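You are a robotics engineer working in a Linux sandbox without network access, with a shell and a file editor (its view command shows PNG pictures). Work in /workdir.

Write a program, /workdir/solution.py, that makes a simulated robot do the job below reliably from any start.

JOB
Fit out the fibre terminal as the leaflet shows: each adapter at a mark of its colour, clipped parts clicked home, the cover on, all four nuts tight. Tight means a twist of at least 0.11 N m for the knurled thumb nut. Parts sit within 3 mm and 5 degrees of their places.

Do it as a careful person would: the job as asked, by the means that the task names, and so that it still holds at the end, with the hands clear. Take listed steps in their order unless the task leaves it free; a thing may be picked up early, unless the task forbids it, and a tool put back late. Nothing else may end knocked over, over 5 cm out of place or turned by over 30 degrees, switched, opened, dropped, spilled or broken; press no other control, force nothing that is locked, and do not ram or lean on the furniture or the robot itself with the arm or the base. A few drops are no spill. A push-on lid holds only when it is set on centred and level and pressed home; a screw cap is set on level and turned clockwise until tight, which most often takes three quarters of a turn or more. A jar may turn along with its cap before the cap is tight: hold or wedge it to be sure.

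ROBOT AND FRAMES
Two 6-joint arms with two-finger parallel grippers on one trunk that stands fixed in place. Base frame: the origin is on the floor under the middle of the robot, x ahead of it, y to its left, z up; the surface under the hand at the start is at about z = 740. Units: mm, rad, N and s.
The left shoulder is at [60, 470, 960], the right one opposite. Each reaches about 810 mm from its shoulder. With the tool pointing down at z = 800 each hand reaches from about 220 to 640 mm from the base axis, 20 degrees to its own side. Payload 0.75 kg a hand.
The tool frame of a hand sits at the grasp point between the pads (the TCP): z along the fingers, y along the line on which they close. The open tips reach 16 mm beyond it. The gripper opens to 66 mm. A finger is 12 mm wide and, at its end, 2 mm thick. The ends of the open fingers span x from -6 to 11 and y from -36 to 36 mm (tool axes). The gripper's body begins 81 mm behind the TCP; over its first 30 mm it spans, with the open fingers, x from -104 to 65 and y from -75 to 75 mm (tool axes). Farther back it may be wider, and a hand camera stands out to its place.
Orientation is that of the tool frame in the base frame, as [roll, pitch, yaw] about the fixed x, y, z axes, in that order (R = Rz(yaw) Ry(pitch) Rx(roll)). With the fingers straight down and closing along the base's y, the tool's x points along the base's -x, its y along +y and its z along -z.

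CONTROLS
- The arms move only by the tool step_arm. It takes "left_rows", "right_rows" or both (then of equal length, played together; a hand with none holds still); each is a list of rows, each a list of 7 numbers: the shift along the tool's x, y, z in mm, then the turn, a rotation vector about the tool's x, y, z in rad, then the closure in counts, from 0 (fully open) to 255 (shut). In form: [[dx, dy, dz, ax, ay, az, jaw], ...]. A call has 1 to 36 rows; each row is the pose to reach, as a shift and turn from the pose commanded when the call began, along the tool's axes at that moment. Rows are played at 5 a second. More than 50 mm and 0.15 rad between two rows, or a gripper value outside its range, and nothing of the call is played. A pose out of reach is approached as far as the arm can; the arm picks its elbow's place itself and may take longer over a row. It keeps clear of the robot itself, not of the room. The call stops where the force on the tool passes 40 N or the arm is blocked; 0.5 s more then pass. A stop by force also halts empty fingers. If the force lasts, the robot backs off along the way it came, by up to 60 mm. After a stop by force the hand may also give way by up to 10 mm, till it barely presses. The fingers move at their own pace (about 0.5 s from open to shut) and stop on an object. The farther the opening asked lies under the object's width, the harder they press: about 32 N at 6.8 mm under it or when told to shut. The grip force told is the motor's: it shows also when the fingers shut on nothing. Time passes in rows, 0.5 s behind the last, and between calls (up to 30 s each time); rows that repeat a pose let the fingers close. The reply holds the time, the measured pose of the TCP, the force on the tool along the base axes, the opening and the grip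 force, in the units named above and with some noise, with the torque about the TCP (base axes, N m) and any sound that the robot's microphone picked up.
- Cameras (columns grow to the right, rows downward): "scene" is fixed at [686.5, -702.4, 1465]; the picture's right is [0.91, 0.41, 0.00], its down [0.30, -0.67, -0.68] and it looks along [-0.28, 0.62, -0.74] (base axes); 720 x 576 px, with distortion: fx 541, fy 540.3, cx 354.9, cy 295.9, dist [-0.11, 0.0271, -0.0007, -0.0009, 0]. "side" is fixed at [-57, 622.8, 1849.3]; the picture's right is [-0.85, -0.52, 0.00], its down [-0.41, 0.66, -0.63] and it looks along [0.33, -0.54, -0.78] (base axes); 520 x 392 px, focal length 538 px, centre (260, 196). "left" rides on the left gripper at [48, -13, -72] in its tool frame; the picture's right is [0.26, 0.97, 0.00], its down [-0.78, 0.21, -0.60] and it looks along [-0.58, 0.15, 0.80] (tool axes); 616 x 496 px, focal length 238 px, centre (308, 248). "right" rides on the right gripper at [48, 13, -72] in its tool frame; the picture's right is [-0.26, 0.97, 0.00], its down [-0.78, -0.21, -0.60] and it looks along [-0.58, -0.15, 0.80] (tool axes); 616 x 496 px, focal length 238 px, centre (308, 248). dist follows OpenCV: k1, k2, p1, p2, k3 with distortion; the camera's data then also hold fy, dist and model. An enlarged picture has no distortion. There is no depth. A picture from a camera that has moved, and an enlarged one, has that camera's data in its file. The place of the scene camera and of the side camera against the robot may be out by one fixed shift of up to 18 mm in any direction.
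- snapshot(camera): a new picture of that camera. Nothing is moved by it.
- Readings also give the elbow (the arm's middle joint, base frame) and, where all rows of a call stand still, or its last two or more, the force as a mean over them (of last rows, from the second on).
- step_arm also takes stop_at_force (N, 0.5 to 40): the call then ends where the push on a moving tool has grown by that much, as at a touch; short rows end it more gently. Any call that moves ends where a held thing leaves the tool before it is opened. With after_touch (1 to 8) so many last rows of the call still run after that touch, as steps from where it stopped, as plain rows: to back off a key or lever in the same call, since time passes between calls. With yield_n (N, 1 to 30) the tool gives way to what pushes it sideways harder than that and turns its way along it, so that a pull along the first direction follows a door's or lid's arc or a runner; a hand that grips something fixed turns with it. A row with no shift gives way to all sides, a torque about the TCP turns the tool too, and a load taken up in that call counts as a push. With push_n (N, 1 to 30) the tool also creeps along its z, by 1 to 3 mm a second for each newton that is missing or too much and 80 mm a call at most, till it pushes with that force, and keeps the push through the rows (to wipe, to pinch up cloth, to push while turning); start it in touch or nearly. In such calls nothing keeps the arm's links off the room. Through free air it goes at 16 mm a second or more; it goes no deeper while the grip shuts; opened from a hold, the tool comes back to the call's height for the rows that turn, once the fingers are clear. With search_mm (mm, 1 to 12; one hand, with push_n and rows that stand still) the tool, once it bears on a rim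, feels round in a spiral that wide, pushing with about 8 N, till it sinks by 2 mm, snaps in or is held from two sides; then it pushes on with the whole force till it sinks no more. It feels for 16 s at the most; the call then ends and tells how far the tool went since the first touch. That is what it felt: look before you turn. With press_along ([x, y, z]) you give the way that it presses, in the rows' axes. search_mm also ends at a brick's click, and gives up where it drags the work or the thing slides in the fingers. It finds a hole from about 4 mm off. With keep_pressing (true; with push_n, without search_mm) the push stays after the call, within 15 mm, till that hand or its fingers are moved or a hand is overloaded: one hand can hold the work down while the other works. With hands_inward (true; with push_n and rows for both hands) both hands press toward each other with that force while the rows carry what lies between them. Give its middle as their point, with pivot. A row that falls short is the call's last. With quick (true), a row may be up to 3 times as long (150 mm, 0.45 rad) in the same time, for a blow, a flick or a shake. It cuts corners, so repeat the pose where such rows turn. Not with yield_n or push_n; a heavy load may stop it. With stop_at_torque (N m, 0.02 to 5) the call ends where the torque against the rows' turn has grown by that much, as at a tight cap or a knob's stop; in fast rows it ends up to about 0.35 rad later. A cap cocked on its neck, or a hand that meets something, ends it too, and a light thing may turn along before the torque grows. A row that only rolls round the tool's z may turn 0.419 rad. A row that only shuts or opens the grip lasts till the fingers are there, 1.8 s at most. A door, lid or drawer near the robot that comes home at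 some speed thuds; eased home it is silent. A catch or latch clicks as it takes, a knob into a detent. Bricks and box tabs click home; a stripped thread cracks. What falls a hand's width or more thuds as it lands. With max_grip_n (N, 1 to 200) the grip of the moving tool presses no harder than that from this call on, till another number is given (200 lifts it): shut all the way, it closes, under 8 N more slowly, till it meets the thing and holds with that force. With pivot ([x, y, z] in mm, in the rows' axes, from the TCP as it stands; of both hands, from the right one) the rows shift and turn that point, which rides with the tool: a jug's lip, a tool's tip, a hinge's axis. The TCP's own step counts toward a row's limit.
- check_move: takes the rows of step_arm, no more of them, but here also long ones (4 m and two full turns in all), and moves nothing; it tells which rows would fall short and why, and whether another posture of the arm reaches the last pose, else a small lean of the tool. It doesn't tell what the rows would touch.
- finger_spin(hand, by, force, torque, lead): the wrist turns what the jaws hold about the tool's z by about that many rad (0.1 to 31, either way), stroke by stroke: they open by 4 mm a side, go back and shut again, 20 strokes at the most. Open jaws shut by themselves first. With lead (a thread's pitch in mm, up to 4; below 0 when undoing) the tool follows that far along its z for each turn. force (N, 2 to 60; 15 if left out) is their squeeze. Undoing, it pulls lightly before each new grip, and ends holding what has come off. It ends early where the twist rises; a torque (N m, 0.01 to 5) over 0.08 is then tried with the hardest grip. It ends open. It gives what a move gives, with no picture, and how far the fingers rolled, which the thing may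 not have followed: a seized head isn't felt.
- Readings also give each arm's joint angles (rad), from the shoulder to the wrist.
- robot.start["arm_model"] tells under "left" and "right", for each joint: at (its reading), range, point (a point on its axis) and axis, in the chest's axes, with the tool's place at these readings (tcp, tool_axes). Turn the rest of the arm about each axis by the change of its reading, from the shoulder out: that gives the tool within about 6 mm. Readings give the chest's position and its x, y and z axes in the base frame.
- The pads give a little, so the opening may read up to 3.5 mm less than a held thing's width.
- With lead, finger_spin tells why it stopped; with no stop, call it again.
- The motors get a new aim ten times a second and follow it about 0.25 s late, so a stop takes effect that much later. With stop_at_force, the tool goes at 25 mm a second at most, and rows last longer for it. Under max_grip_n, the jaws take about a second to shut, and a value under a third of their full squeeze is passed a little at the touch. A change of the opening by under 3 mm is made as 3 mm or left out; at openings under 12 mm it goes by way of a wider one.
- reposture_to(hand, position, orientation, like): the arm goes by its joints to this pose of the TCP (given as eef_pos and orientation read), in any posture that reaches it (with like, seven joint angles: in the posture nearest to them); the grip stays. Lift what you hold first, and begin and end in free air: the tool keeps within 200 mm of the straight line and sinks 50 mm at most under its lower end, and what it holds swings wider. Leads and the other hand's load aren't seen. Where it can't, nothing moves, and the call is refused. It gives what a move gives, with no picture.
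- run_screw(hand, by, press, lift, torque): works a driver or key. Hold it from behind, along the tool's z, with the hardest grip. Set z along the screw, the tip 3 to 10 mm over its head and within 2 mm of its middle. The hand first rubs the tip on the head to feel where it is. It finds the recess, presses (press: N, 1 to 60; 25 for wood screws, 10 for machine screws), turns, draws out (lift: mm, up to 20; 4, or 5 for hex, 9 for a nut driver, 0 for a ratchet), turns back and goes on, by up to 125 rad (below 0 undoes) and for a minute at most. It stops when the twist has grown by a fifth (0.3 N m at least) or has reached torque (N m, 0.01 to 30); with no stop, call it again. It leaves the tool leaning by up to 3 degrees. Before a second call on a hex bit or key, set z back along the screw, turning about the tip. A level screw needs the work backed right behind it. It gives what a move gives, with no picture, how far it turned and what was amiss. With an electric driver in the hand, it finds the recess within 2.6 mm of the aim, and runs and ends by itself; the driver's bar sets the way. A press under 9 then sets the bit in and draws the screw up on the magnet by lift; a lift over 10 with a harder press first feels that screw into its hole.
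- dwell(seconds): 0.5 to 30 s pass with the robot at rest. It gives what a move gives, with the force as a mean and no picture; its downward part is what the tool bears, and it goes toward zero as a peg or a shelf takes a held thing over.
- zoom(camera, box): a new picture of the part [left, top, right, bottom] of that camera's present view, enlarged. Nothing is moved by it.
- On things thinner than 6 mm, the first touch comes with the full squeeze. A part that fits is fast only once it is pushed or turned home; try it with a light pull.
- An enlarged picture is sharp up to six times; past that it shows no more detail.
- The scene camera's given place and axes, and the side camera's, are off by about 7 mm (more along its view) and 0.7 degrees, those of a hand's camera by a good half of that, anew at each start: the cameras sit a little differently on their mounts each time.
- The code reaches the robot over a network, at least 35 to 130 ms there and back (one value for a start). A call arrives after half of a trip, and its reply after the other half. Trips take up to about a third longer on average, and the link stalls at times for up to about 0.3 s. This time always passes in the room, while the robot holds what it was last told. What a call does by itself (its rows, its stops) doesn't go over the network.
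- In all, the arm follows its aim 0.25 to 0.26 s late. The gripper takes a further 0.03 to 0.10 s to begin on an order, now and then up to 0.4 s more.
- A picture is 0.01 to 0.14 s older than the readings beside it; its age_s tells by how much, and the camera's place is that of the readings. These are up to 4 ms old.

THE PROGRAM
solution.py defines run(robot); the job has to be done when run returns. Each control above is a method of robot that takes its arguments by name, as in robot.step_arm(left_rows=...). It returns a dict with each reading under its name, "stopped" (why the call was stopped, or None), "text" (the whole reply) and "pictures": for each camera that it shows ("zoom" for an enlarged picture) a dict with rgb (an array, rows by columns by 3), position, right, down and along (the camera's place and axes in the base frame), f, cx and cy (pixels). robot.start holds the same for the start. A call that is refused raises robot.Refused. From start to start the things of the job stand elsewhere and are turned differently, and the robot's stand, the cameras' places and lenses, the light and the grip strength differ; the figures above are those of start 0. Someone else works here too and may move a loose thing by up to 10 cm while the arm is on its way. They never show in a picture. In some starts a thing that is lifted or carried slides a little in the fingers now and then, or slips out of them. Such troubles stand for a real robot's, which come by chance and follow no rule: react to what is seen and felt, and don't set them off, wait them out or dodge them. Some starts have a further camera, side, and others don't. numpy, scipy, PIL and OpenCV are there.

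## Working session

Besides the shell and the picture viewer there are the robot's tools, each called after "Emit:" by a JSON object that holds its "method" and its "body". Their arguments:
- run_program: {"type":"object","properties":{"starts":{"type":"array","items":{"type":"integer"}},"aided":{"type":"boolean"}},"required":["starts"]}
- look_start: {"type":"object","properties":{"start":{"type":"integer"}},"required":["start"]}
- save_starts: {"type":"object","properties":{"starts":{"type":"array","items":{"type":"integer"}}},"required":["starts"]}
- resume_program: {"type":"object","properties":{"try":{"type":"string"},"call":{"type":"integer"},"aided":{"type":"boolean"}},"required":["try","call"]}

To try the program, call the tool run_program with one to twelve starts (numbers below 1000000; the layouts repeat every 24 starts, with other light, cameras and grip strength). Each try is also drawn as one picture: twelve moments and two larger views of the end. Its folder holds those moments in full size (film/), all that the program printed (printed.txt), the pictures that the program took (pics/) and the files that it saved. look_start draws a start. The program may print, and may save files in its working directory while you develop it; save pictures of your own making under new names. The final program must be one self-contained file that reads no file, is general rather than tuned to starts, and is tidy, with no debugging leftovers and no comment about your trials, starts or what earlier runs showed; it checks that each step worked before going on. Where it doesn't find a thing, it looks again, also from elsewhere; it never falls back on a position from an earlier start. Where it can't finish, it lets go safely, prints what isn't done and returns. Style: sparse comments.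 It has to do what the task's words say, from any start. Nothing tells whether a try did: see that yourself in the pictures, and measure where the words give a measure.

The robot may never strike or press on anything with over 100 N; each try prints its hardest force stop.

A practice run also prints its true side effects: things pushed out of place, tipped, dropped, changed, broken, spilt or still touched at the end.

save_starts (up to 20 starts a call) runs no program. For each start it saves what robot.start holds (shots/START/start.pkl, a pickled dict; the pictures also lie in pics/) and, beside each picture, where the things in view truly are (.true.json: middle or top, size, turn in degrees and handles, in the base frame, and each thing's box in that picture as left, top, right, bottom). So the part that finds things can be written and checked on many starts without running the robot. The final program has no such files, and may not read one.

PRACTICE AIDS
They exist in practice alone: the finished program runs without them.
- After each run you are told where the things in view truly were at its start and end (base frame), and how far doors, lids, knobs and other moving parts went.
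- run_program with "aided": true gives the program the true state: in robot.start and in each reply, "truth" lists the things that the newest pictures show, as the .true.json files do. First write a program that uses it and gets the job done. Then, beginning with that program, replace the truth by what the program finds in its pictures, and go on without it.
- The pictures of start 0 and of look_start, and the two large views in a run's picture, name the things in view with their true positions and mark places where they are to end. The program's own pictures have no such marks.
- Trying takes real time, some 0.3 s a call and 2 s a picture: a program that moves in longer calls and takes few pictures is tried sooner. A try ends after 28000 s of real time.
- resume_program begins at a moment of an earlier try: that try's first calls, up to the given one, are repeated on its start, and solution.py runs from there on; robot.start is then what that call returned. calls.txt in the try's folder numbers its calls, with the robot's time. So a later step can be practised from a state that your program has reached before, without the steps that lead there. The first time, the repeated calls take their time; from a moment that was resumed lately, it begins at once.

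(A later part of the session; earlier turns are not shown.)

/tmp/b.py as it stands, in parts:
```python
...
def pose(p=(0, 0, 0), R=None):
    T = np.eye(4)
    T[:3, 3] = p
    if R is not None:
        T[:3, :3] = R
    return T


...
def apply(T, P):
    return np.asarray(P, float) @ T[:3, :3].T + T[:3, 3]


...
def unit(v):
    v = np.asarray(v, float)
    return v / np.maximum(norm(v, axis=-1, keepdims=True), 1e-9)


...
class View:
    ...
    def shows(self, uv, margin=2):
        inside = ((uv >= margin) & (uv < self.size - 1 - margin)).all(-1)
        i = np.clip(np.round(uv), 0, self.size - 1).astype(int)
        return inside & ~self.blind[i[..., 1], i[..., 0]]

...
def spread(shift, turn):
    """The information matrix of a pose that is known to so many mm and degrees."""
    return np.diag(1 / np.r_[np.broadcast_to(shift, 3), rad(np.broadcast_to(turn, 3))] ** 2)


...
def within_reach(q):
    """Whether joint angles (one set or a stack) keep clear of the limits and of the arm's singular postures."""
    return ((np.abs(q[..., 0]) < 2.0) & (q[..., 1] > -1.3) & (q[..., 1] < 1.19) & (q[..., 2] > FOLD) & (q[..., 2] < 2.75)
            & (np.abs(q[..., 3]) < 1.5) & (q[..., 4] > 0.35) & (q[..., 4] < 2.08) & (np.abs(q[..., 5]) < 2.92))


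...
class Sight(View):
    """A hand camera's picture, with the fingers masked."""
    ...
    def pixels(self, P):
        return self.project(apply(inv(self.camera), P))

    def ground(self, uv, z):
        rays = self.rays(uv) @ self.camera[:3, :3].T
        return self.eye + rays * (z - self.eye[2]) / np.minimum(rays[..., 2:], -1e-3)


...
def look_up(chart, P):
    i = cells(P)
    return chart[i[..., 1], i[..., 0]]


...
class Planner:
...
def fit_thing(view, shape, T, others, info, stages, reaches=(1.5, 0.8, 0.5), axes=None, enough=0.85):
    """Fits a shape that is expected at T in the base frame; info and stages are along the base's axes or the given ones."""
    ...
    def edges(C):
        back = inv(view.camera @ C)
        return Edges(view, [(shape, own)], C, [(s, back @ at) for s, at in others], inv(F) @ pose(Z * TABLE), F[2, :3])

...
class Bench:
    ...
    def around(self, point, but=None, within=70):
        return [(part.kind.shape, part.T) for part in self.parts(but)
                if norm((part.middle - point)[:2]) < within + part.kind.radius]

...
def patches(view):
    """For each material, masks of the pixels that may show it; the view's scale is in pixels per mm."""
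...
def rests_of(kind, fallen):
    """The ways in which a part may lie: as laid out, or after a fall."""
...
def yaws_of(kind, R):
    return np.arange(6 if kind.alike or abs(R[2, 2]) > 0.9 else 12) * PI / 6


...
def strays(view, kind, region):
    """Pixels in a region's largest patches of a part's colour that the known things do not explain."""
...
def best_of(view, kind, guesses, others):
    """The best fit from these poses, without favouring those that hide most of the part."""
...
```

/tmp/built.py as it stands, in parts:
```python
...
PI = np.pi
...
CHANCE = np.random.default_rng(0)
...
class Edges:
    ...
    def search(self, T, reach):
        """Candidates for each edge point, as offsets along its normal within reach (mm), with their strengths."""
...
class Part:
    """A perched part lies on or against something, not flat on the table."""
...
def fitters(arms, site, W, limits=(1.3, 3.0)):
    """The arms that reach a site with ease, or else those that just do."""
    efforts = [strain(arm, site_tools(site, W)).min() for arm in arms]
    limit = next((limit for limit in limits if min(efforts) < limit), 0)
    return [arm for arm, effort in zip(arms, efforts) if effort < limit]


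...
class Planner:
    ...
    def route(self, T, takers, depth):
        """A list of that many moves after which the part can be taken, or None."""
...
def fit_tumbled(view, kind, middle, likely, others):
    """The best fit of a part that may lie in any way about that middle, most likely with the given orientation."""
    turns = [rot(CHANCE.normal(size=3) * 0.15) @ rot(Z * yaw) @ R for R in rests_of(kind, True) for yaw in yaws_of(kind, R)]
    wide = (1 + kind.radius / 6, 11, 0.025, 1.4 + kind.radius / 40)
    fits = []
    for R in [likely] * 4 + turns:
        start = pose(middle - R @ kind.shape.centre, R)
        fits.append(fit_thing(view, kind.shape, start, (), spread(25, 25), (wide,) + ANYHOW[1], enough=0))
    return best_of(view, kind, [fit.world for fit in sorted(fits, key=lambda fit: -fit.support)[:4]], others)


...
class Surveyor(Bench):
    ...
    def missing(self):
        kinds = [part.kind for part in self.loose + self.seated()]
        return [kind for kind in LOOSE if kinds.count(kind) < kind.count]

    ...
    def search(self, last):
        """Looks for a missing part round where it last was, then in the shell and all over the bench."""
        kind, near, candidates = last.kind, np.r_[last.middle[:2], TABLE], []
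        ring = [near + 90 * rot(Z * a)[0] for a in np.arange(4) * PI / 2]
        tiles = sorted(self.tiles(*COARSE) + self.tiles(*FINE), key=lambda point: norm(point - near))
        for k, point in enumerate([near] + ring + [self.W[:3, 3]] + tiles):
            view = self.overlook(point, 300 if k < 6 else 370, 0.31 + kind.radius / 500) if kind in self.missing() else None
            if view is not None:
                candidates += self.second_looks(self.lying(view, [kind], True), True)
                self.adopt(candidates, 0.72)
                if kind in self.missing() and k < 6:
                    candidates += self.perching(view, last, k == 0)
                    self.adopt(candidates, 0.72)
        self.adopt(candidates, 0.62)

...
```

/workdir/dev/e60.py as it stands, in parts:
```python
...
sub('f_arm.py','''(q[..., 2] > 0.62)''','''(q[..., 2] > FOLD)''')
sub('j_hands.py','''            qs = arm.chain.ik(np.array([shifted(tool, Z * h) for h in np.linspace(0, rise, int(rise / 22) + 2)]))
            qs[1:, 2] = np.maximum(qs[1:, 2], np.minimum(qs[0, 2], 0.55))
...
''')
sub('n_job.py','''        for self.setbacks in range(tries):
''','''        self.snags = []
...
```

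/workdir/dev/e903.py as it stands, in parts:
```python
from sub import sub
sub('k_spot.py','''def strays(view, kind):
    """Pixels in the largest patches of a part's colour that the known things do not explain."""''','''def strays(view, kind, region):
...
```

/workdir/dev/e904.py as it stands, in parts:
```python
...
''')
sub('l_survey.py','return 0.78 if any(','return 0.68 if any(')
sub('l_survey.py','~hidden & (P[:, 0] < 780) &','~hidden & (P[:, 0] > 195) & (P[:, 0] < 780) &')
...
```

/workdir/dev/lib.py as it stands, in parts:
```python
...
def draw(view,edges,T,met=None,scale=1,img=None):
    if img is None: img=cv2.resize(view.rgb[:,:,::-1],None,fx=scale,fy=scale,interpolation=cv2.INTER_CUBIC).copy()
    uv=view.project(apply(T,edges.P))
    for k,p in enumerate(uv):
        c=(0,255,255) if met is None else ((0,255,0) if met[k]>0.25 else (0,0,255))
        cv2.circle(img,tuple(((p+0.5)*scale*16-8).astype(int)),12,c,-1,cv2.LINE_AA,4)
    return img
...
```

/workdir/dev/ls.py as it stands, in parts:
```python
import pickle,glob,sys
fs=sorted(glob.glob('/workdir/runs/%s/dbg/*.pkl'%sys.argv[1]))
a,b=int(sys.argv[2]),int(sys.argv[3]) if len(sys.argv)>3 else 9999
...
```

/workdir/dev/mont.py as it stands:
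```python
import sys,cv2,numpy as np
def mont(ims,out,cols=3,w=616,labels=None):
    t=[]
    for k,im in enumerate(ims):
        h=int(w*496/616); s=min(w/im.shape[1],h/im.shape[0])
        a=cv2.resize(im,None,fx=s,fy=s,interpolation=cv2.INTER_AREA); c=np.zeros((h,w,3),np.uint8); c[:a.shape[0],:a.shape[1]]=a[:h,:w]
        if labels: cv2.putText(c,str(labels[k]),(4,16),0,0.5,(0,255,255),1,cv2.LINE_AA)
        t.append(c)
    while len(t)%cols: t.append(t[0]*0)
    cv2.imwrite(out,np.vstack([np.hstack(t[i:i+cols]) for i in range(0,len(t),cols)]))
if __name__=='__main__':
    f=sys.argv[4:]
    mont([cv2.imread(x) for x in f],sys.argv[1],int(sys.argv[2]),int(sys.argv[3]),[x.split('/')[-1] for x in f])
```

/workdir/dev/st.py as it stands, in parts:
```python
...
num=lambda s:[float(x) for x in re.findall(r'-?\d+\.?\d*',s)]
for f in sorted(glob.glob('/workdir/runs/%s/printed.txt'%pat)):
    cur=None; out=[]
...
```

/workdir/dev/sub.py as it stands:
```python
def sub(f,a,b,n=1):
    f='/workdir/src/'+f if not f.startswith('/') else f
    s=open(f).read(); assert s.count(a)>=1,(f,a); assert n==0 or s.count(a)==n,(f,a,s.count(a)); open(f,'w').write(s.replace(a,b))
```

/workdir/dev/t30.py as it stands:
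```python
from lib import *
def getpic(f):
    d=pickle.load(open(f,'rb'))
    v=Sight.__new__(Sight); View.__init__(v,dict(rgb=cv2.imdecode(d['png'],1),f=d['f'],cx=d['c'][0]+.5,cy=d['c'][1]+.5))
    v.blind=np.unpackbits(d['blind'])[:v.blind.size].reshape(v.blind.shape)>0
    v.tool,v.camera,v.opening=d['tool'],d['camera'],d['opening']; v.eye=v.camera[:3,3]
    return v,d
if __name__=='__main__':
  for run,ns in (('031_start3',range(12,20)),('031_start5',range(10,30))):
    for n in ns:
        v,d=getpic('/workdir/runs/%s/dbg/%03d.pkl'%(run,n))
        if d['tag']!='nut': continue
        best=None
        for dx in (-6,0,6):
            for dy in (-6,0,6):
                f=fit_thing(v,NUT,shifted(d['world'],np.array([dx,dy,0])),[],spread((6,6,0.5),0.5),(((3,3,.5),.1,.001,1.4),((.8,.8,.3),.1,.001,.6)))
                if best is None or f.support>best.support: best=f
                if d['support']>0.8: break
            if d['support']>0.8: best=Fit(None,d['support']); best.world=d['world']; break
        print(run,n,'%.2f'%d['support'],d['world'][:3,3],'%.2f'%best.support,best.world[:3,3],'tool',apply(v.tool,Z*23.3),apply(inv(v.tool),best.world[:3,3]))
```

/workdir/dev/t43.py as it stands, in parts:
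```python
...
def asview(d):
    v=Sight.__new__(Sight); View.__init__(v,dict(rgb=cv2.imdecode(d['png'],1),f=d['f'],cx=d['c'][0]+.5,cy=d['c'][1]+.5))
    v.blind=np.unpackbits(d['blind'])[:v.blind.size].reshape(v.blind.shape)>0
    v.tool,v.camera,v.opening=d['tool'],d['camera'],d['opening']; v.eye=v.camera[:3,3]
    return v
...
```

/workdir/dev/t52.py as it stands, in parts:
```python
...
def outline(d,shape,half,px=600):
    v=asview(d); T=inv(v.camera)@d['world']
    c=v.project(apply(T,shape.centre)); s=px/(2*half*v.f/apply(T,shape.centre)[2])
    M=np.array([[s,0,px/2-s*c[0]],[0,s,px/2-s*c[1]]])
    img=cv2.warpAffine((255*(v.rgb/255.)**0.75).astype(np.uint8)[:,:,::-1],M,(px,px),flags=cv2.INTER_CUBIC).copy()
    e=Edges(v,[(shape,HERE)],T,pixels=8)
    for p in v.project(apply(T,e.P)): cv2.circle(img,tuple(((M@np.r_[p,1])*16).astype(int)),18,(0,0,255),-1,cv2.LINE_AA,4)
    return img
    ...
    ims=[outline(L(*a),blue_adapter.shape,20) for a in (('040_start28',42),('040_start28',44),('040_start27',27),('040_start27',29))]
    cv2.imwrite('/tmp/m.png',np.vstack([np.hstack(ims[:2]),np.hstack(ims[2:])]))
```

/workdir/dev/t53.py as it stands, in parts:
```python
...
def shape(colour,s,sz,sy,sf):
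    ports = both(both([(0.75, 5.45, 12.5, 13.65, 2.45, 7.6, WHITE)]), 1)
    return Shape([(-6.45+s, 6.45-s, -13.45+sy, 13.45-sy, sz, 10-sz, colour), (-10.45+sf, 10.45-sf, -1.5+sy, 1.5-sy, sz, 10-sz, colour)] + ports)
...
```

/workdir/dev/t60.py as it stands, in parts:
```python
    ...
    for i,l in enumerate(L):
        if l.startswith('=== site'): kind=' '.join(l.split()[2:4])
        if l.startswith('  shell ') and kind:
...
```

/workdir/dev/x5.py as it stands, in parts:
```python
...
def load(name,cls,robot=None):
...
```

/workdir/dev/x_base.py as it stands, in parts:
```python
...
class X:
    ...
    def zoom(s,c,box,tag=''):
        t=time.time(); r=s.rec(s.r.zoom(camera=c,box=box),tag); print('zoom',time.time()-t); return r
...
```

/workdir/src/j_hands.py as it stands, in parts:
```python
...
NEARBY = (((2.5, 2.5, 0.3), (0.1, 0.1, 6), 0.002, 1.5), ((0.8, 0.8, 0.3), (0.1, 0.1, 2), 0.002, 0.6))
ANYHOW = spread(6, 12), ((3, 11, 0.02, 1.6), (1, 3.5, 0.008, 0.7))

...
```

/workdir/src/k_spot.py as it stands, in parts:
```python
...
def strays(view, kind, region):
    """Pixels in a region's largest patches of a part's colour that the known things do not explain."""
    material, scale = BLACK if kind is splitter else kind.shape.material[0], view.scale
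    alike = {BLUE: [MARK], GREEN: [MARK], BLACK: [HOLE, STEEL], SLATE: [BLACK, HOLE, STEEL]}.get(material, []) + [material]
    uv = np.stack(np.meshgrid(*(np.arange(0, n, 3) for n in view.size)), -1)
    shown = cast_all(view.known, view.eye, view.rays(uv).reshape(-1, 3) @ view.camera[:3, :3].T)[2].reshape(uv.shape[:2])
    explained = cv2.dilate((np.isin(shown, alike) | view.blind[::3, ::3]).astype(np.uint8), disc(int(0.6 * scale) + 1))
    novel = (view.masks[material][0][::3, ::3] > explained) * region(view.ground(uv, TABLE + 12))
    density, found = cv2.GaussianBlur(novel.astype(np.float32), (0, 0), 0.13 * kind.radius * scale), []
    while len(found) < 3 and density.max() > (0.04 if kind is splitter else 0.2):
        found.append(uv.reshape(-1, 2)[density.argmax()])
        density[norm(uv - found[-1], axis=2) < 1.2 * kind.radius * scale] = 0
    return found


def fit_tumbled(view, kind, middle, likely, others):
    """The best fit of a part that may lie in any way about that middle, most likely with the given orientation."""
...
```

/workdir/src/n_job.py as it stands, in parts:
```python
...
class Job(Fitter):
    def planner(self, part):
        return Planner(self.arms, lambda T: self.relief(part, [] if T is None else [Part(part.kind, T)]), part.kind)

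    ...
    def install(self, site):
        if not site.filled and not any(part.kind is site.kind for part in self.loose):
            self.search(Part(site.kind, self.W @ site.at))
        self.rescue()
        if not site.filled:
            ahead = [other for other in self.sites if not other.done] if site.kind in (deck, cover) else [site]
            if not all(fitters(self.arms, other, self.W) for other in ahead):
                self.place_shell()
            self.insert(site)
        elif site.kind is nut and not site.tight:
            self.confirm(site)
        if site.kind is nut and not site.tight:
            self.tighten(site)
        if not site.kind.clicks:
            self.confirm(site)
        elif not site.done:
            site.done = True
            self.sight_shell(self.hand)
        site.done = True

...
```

```bash
cd /workdir; cat > dev/t62.py <<'E'
from x5 import *
from PIL import Image
def picture(f):
    d=json.load(open(f)); d['rgb']=np.array(Image.open(f[:-4]+'png').convert('RGB')); return d
def sight(b,f,opening=66):
    p=picture(f); best=None
    for arm in b.arms:
        arm.opening=opening
        try: v=Sight(arm,p)
        except Exception: continue
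        ok=within_reach(v.motors)
        if ok: return v
if __name__=='__main__':
    fs=sorted(glob.glob('/workdir/runs/042_start38/pics/*zoom.json'),key=lambda f:int(f.split('/')[-1].split('_')[0]))
    n=0
    for f in fs:
        d=json.load(open(f))
        if int(f.split('/')[-1].split('_')[0])>1000 and d['position'][2]>1000 and d['f']<1000 and n<14: print(f.split('/')[-1],d['position'],d['f']); n+=1
E
cd dev; python3 t62.py
```

```text
1493_zoom.json [345.6, -254.2, 1039.6] 542.8
1500_zoom.json [435.4, -255.2, 1040.1] 543.8
1506_zoom.json [346.7, -345.2, 1040.5] 540.8
1511_zoom.json [252.5, -262.5, 1039.4] 544.8
1517_zoom.json [340.9, -171.8, 1040.2] 546.3
1522_zoom.json [330.2, -150.4, 1040.0] 546.9
1527_zoom.json [337.6, -323.3, 1109.4] 540.8
1529_zoom.json [419.7, -221.4, 1110.0] 546.3
1531_zoom.json [245.4, -232.3, 1109.4] 542.8
1534_zoom.json [329.4, -131.6, 1108.5] 544.8
1536_zoom.json [211.7, -322.8, 1110.3] 543.8
1539_zoom.json [504.7, -322.4, 1109.7] 546.3
1541_zoom.json [202.2, -141.8, 1109.9] 544.8
1543_zoom.json [420.8, -423.1, 1108.4] 543.8
```

```bash
cd /workdir/dev; cat > t63.py <<'E'
from t62 import *
fs=sorted(glob.glob('/workdir/runs/042_start38/pics/*zoom.json'),key=lambda f:int(f.split('/')[-1].split('_')[0]))
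n=0
for f in fs:
    d=json.load(open(f))
    if 700<int(f.split('/')[-1].split('_')[0])<1400 and d['position'][2]>1000 and d['f']<1000 and n<8: print(f.split('/')[-1],d['position'],d['f']); n+=1
E
python3 t63.py
```

```text
849_zoom.json [374.6, -114.1, 1031.9] 536.4
856_zoom.json [419.0, -94.4, 1031.0] 542.8
861_zoom.json [375.4, -141.9, 1040.3] 538.8
866_zoom.json [281.7, -60.8, 1038.7] 546.3
871_zoom.json [341.9, -6.7, 1032.1] 538.9
876_zoom.json [347.1, -130.2, 1038.8] 540.8
881_zoom.json [366.1, -79.0, 1099.1] 544.8
883_zoom.json [334.6, -122.1, 1109.4] 541.3
```

```bash
cd /workdir/dev; cat > t63.py <<'E'
from t62 import *
b=load('/workdir/runs/042_start38/s13.pkl',Job); b.snags=[]
b.sites[12].filled=b.sites[12].done=False
ims=[]
for n in (849,856,861,866,871,876):
    v=sight(b,'/workdir/runs/042_start38/pics/%d_zoom.json'%n)
    point=v.ground(v.size/2,TABLE)
    v.scale, v.known = v.f / norm(point - v.eye), b.around(point, within=200)
    v.masks=patches(v)
    light=v.log.mean(2)
    im=v.rgb[...,::-1].copy()
    m=v.masks[BLACK]
    im[m[0]>0]=im[m[0]>0]//2+np.uint8([0,0,100]); im[m[1]>0]=im[m[1]>0]//2+np.uint8([0,120,0])
    print(n,np.median(light),np.percentile(light,[1,5,25]), [light[tuple(np.round(v.pixels(apply(b.W,p))).astype(int)[::-1])] for p in ((-83,55,20),(-42,66,22),(-20,50,4),(-95,-30,4),(-50,75,0))if v.shows(v.pixels(apply(b.W,p)))])
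    relief=b.relief(); cramped = lambda P: (look_up(b.usable, P) > 0) & (look_up(relief.room, P) < nut.radius)
    for k,uv in enumerate(strays(v,nut,cramped)): cv2.circle(im,tuple(map(int,uv)),12,(0,255,255),2); cv2.putText(im,str(k),tuple(map(int,uv)),0,0.6,(0,255,255),2)
    ims.append(im)
mont(ims,'/tmp/m.png',3,520)
E
python3 t63.py
```

```text
849 5.148827 [3.9  4.24 4.93] [np.float32(4.156453), np.float32(4.287305), np.float32(5.141239), np.float32(5.0175176), np.float32(4.309098)]
856 5.0650406 [4.02 4.29 4.95] [np.float32(4.2363944), np.float32(4.2664666), np.float32(5.205633), np.float32(4.2191634)]
861 5.023036 [3.93 4.35 4.85] [np.float32(3.7311084), np.float32(4.2366986), np.float32(5.10191), np.float32(4.2602744)]
866 5.0394435 [4.01 4.4  4.87] [np.float32(3.8824017), np.float32(4.3091836), np.float32(5.2092223), np.float32(4.835418), np.float32(3.6975963)]
871 5.1225033 [4.02 4.32 4.96] [np.float32(3.8511524), np.float32(4.2852993), np.float32(4.745192), np.float32(4.7603984), np.float32(4.8149905)]
876 5.0950613 [4.05 4.45 4.92] [np.float32(4.09215), np.float32(4.3739095), np.float32(5.262091), np.float32(4.44027)]
```

View /tmp/m.png

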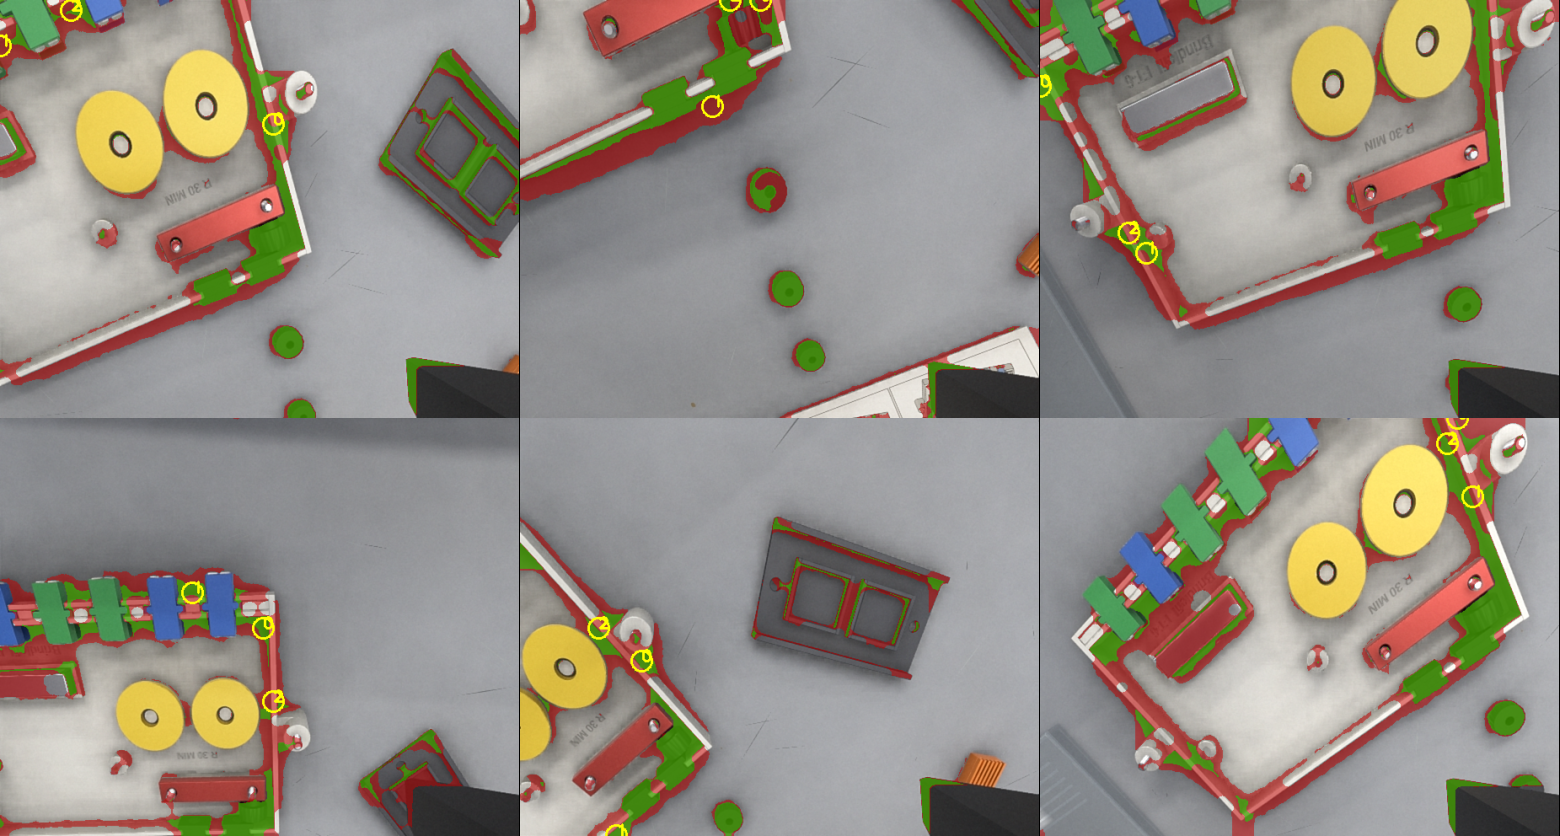

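```bash
cd /workdir/dev; cat > e61.py <<'E'
from sub import sub
sub('k_spot.py','''    density, found = cv2.GaussianBlur(novel.astype''','''    if kind.shape.material[0] == BLACK:  # shadows are not as dark
        light = view.log.mean(2)[::3, ::3]
        novel = novel * np.clip((np.median(light) - light - 0.36) / 0.3, 0, 1)
    density, found = cv2.GaussianBlur(novel.astype''')
E
python3 e61.py; python3 t63.py >/dev/null; cat > t64.py <<'E'
from t62 import *
from t43 import asview
b=load('/workdir/runs/042_start38/s13.pkl',Job); b.snags=[]
b.sites[12].filled=b.sites[12].done=False
ims=[]
for n in (106,108):
  d=pickle.load(open('/workdir/runs/042_start38/dbg/%d.pkl'%n,'rb')); v=asview(d)
  for z in (10,16,24):
    middle=apply(b.W,(-83,55,z))
    fit=fit_tumbled(v,nut,middle,np.eye(3),b.around(middle))
    print(n,z,fit.support,fit.count,apply(inv(b.W)@fit.world,NUT.centre),(inv(b.W)@fit.world)[:3,2])
    ims.append(draw(v,fit.edges[0],fit.T,fit.met))
mont(ims,'/tmp/m2.png',3,480)
E
python3 t64.py
```

```text
106 10 0.8116205956869762 177 [-78.36  51.8   51.75] [0.07 0.99 0.11]
106 16 0.8051753747182673 176 [-78.09  51.5   53.66] [0.06 0.99 0.11]
106 24 0.8114530005306427 175 [-78.29  51.74  52.22] [0.07 0.99 0.11]
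108 10 0.591335729525767 93 [-85.29  59.17  14.81] [0.42 0.44 0.79]
108 16 0.8320742794228965 143 [-82.09  61.13  39.97] [-0.04 -1.    0.02]
108 24 0.6826330318676833 104 [-82.85  59.51  35.44] [-0.13 -0.15 -0.98]
```

View /tmp/m.png

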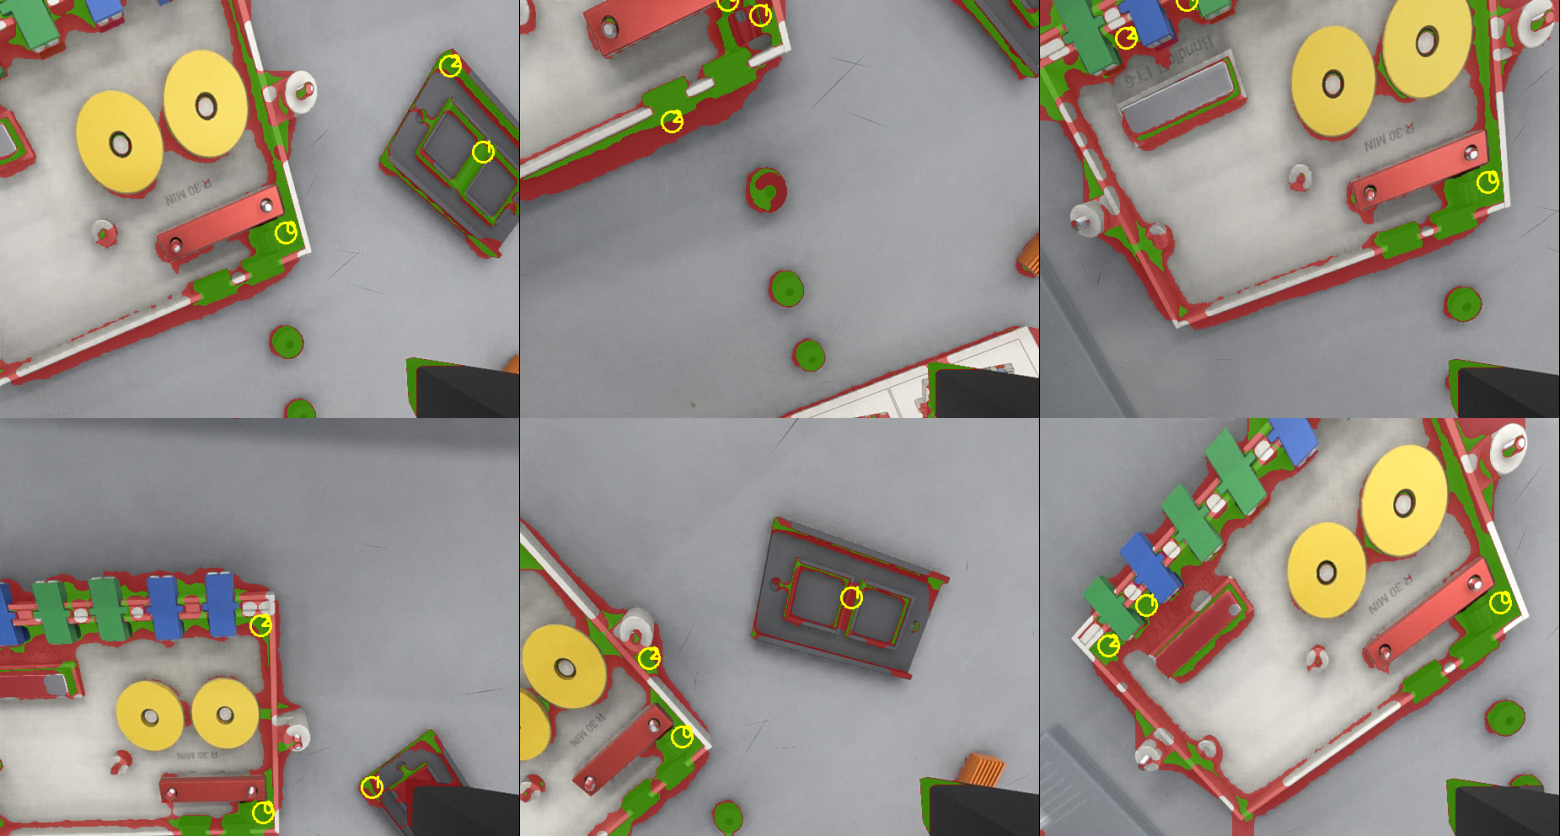

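View /tmp/m2.png

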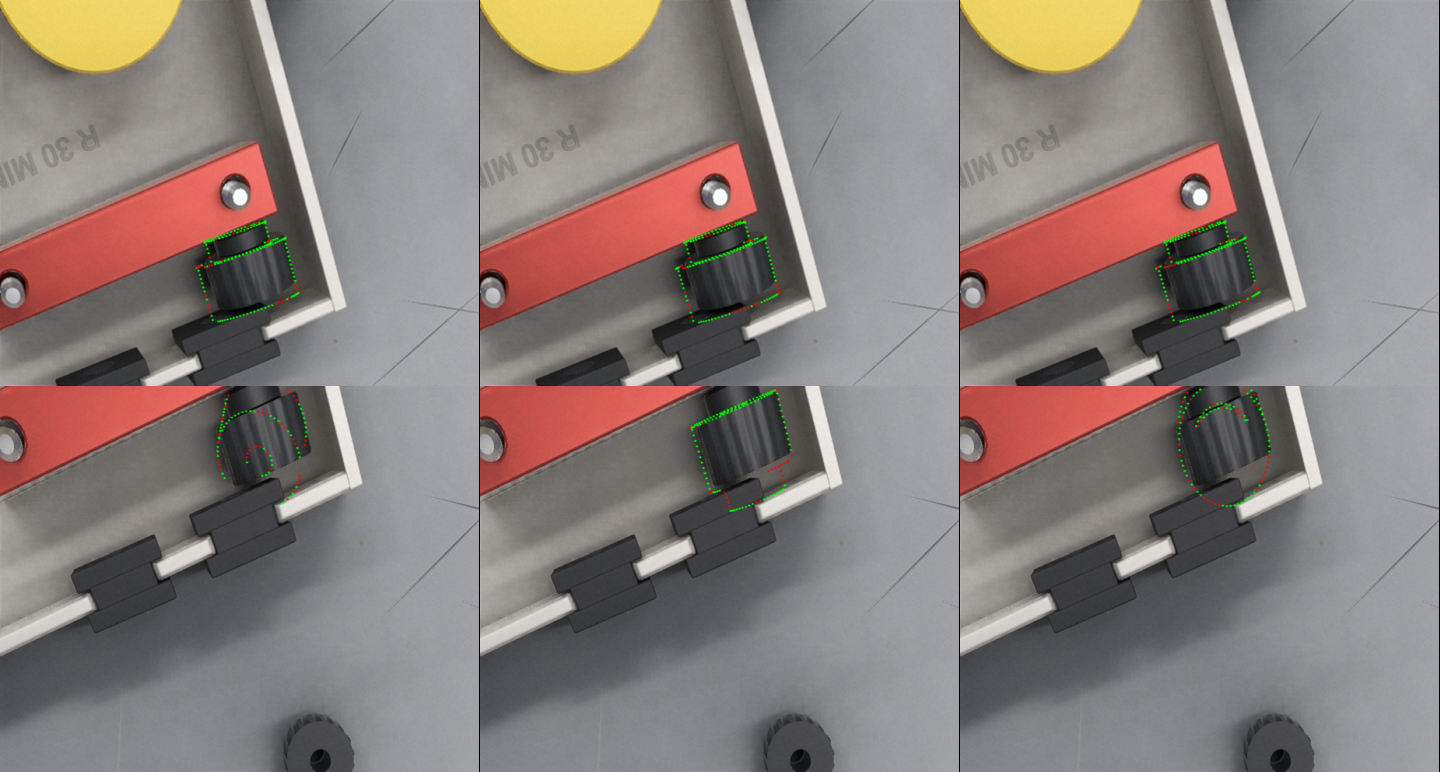

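```bash
cd /workdir/dev; cat t52.py | head -40; grep -l "tumbled" ../runs/03[89]*/printed.txt ../runs/04*/printed.txt | while read f; do echo $f; grep -B1 "^found" $f | grep -A1 tumbled | cut -c1-130; done
```

```text
from t43 import *
def outline(d,shape,half,px=600):
    v=asview(d); T=inv(v.camera)@d['world']
    c=v.project(apply(T,shape.centre)); s=px/(2*half*v.f/apply(T,shape.centre)[2])
    M=np.array([[s,0,px/2-s*c[0]],[0,s,px/2-s*c[1]]])
    img=cv2.warpAffine((255*(v.rgb/255.)**0.75).astype(np.uint8)[:,:,::-1],M,(px,px),flags=cv2.INTER_CUBIC).copy()
    e=Edges(v,[(shape,HERE)],T,pixels=8)
    for p in v.project(apply(T,e.P)): cv2.circle(img,tuple(((M@np.r_[p,1])*16).astype(int)),18,(0,0,255),-1,cv2.LINE_AA,4)
    return img
if __name__=='__main__':
    L=lambda r,n:pickle.load(open('/workdir/runs/%s/dbg/%03d.pkl'%(r,n),'rb'))
    ims=[outline(L(*a),blue_adapter.shape,20) for a in (('040_start28',42),('040_start28',44),('040_start27',27),('040_start27',29))]
    cv2.imwrite('/tmp/m.png',np.vstack([np.hstack(ims[:2]),np.hstack(ims[2:])]))
../runs/038_start17/printed.txt
  tumbled splitter 0.95 [319.83 -17.75 747.68] [-0.04  0.99  0.12] True 1.00 -0.21 0.00
found splitter 0.89 [319.83 -17.75 747.68] [-0.04  0.99  0.12]
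../runs/038_start19/printed.txt
../runs/038_start24/printed.txt
../runs/038_start37/printed.txt
../runs/040_start0/printed.txt
  tumbled cover 0.91 [ 433.35 -349.99  764.4 ] [-0.01  0.16  0.99] True 0.95 -4.17 0.00
found cover 0.85 [ 433.35 -349.99  764.4 ] [-0.01  0.16  0.99]
--
  tumbled cover 0.91 [ 414.06 -331.71  770.89] [-0.01  0.25  0.97] True 0.98 -16.42 0.00
found cover 0.85 [ 414.06 -331.71  770.89] [-0.01  0.25  0.97]
../runs/040_start12/printed.txt
  tumbled nut 0.91 [ 491.61 -129.9   758.82] [ 0.77  0.29 -0.56] True 0.97 -2.62 0.00
found nut 0.85 [ 491.61 -129.9   758.82] [ 0.77  0.29 -0.56]
--
  tumbled cover 0.84 [ 509.77 -331.63  760.83] [0.03 0.13 0.99] True 0.89 -24.77 0.00
found cover 0.78 [ 509.77 -331.63  760.83] [0.03 0.13 0.99]
../runs/040_start15/printed.txt
  tumbled spool 0.84 [355.81 -33.68 759.53] [-0.21  0.48  0.85] True 1.00 -1.71 0.00
found spool 0.78 [355.81 -33.68 759.53] [-0.21  0.48  0.85]
--
  tumbled cover 0.96 [ 400.55 -314.96  753.07] [ 0.03 -0.    1.  ] True 1.00 -51.16 0.08
found cover 0.90 [ 400.55 -314.96  753.07] [ 0.03 -0.    1.  ]
--
  tumbled cover 0.87 [ 442.66 -168.39  776.3 ] [0.19 0.01 0.98] True 0.94 -39.40 0.03
found cover 0.81 [ 442.66 -168.39  776.3 ] [0.19 0.01 0.98]
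../runs/042_start38/printed.txt
  tumbled nut 0.91 [350.75 -48.26 801.04] [-0.19  0.   -0.98] True 0.96 -1.91 0.00
found nut 0.85 [350.75 -48.26 801.04] [-0.19  0.   -0.98]
--
  tumbled nut 0.41 [335.6  -47.18 771.77] [-0.08  1.    0.04] True 0.09 -31.12 0.39
found nut 1.00 [353.91 -28.26 746.88] [ 0. -0. -1.]
../runs/042_start42/printed.txt
  tumbled cover 0.82 [ 469.71 -238.02  740.94] [-0.09  0.09  0.99] True 0.63 -32.73 0.25
found cover 0.73 [ 469.71 -238.02  740.94] [-0.09  0.09  0.99]
../runs/042_start49/printed.txt
```

```bash
cd /workdir/dev; cat > t65.py <<'E'
from t62 import *
from t43 import asview
import lib
cases=[]
b=load('/workdir/runs/042_start38/s13.pkl',Job); b.sites[12].filled=b.sites[12].done=False
d=pickle.load(open('/workdir/runs/042_start38/dbg/106.pkl','rb')); cases.append((d,nut,apply(b.W,(-83,54,13)),b))
for run,kind,p in (('040_start12',nut,[491.61,-129.9,758.82]),('040_start15',spool,[355.81,-33.68,759.53]),('038_start17',splitter,[319.83,-17.75,747.68])):
    txt=open('/workdir/runs/%s/printed.txt'%run).read(); i=txt.index('found %s 0.'%kind.name,txt.index('tumbled '+kind.name)); k=int(txt[:i].split('=== site ')[-1].split()[0])
    b=load('/workdir/runs/%s/s%02d.pkl'%(run,k),Job); b.loose=[q for q in b.loose if q.kind is not kind]
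    for f in sorted(glob.glob('/workdir/runs/%s/dbg/*.pkl'%run)):
        d=pickle.load(open(f,'rb'))
        if d['tag']=='perched '+kind.name and norm(apply(d['world'],kind.bulk.centre)-p)<0.1: cases.append((d,kind,np.array(p),b))
def ft(view, kind, middle, likely, others,dep,sz,any_):
    turns = [rot(CHANCE.normal(size=3) * 0.15) @ rot(Z * yaw) @ R for R in rests_of(kind, True) for yaw in yaws_of(kind, R)]
    w=1 + kind.radius / 6
    wide = ((w,w,1), 11, dep, 1.4 + kind.radius / 40)
    fits = []
    lib.ANYHOW=any_
    for R in [likely] * 4 + turns:
        start = pose(middle - R @ kind.shape.centre, R)
        fits.append(fit_thing(view, kind.shape, start, (), spread((25,25,sz), 25), (wide,) + any_[1], enough=0))
    return best_of(view, kind, [fit.world for fit in sorted(fits, key=lambda fit: -fit.support)[:4]], others)
A0=ANYHOW; A1=(spread((6,6,4), 12), (((3,3,1), 11, 0.008, 1.6), ((1,1,0.5), 3.5, 0.004, 0.7)))
for d,kind,p,b in cases:
  v=asview(d)
  for name,args in (('old',(0.025,25,A0)),('new',(0.008,5,A1))):
    out=[]
    for dz in (-6,0,6,12):
        m=p+unit(v.eye-p)*dz+CHANCE.normal(size=3)*[3,3,0]
        fit=ft(v,kind,m,np.eye(3),b.around(m),*args)
        out.append('%.2f %s'%(fit.support,(apply(fit.world,kind.bulk.centre)-p).round()))
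    print(kind.name,name,out)
E
time python3 t65.py
```

```text
nut old ['0.76 [-0. -3. 31.]', '0.63 [ 2. -4. 29.]', '0.80 [ -3. -11.  47.]', '0.81 [-2. -5. 40.]']
nut new ['0.65 [ 6.  2. -4.]', '0.62 [ 4. -1. 10.]', '0.74 [5. 0. 6.]', '0.73 [ 2.  0. 13.]']
nut old ['0.89 [ 0. -0.  2.]', '0.87 [ 0. -0.  2.]', '0.89 [ 0. -0.  1.]', '0.81 [ 0. -0.  3.]']
nut new ['0.88 [ 0. -0.  1.]', '0.90 [ 0. -0.  1.]', '0.89 [ 0. -0.  2.]', '0.79 [ 2. -1.  6.]']
spool old ['0.83 [-0. -0.  0.]', '0.83 [-0. -0. -0.]', '0.82 [-0. -0. -0.]', '0.82 [-0. -0. -0.]']
spool new ['0.82 [-0. -0.  0.]', '0.82 [-0. -0. -0.]', '0.82 [-0. -0.  0.]', '0.82 [-0. -0.  0.]']
splitter old ['0.96 [-0.  0.  0.]', '0.97 [-1.  2.  1.]', '0.94 [0. 0. 0.]', '0.97 [-1.  2.  1.]']
splitter new ['0.96 [-0.  0.  0.]', '0.96 [-1.  2.  0.]', '0.89 [-0.  1.  1.]', '0.72 [-1.  2.  0.]']
real	1m38.017s
user	1m37.828s
sys	0m0.173s
```

```bash
cd /workdir/dev; cat > t66.py <<'E'
from t62 import *
from t43 import asview
from t52 import outline
b=load('/workdir/runs/042_start38/s13.pkl',Job)
ims=[]
for n in (106,108):
    d=pickle.load(open('/workdir/runs/042_start38/dbg/%d.pkl'%n,'rb')); v=asview(d)
    T=b.W@pose((-83.5,47,13.5),rot(-X*PI/2))
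    fit=fit_thing(v,NUT,T,b.around(T[:3,3]),spread((5,5,0.3),8),(((2,2,0.1),4,0.001,1.4),((.7,.7,.1),2,0.001,0.6)))
    print(fit.support,inv(b.W)@fit.world)
    d['world']=fit.world; ims.append(outline(d,NUT,20))
cv2.imwrite('/tmp/m.png',np.hstack(ims))
E
python3 t66.py
```

```text
0.5326494045578651 [[  0.98  -0.01  -0.22 -81.49]
 [  0.22   0.09   0.97  48.94]
 [  0.01  -1.     0.09  12.85]
 [  0.     0.     0.     1.  ]]
0.8761036080121168 [[  0.99   0.13   0.04 -86.21]
 [ -0.03  -0.05   1.    50.55]
 [  0.13  -0.99  -0.05  13.9 ]
 [  0.     0.     0.     1.  ]]
```

View /tmp/m.png

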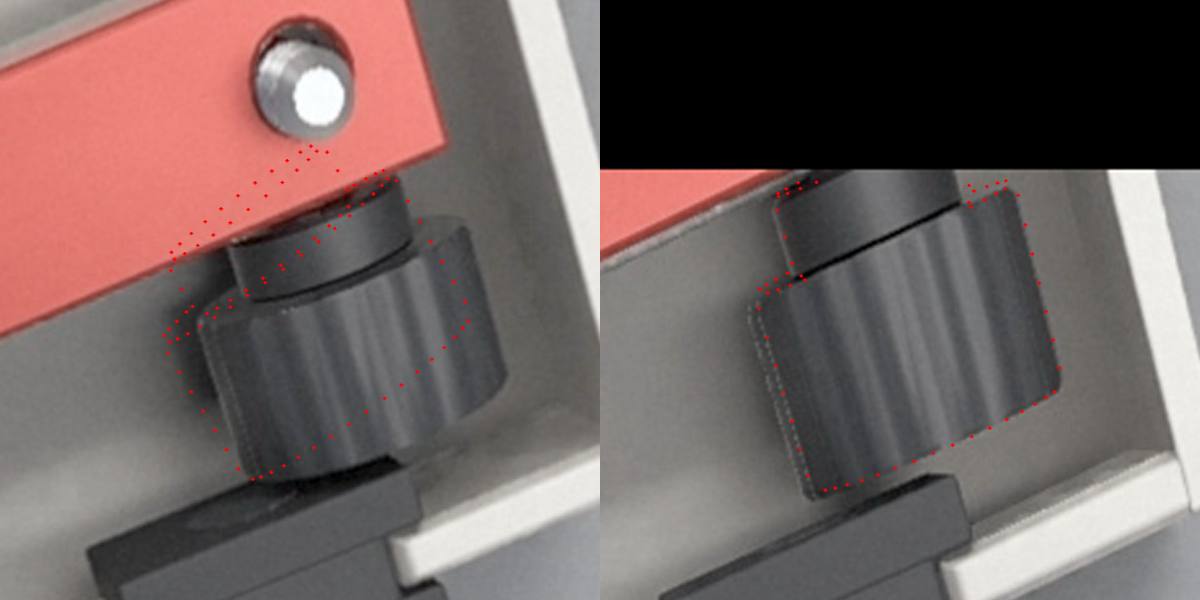

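```bash
cd /workdir/dev; cat > e62.py <<'E'
from sub import sub
sub('j_hands.py','ANYHOW = spread(6, 12), ((3, 11, 0.02, 1.6), (1, 3.5, 0.008, 0.7))','ANYHOW = spread((6, 6, 5), 12), (((3, 3, 1.5), 11, 0.01, 1.6), (1, 3.5, 0.005, 0.7))')
sub('k_spot.py','wide = (1 + kind.radius / 6, 11, 0.025, 1.4 + kind.radius / 40)','wide = (1 + kind.radius / 6 * (X + Y), 11, 0.008, 1.4 + kind.radius / 40)')
sub('k_spot.py','(), spread(25, 25), (wide,)','(), spread((25, 25, 5), 25), (wide,)')
sub('l_survey.py','for a in np.arange(4) * PI / 2]','for a in (np.arange(4) + CHANCE.random()) * PI / 2]')
sub('n_job.py','''        if not site.filled and not any(part.kind is site.kind for part in self.loose):
            self.search(Part(site.kind, self.W @ site.at))
''','''        hiding = site.kind in (deck, cover) and not self.setbacks  # these would hide what has fallen into the shell
        for kind in self.missing() if not site.filled else ():
            if hiding or (kind is site.kind and not any(part.kind is kind for part in self.loose)):
                self.search(Part(kind, self.W @ site.at))
''')
E
python3 e62.py; cat > t67.py <<'E'
from x5 import *
for run,k in (('042_start30',10),('042_start36',10)):
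    b=load('/workdir/runs/%s/s%02d.pkl'%(run,k),Job); b.snags=[]
    p=[p for p in b.loose if p.kind is grommet][0]
    takers=fitters(b.arms,b.sites[k],b.W)
    t=time.time()
    for d in range(4):
        r=b.planner(p).route(p.T,takers,d)
        if r is not None: break
    print(run,d,[(m.arm.name,round(np.degrees(m.grip.tilt)),m.cost) for m in r],time.time()-t)
E
python3 t67.py; cd ..; python3 dev/build.py /tmp/built.py; cp -r src bak/src_ctx13a; printf "import sys; sys.path.insert(0,'/workdir/dev')\nfrom x8 import full as run\n" > solution.py
```

```text
042_start30 2 [('right', 30, np.float64(1.8451456677938314)), ('right', 30, np.float64(1.7845926472445834))] 0.7324235439300537
042_start36 2 [('right', 0, np.float64(0.7696233302783372)), ('right', 30, np.float64(2.459206506529875))] 0.8477051258087158
2421 lines; longest 131
unused run
```

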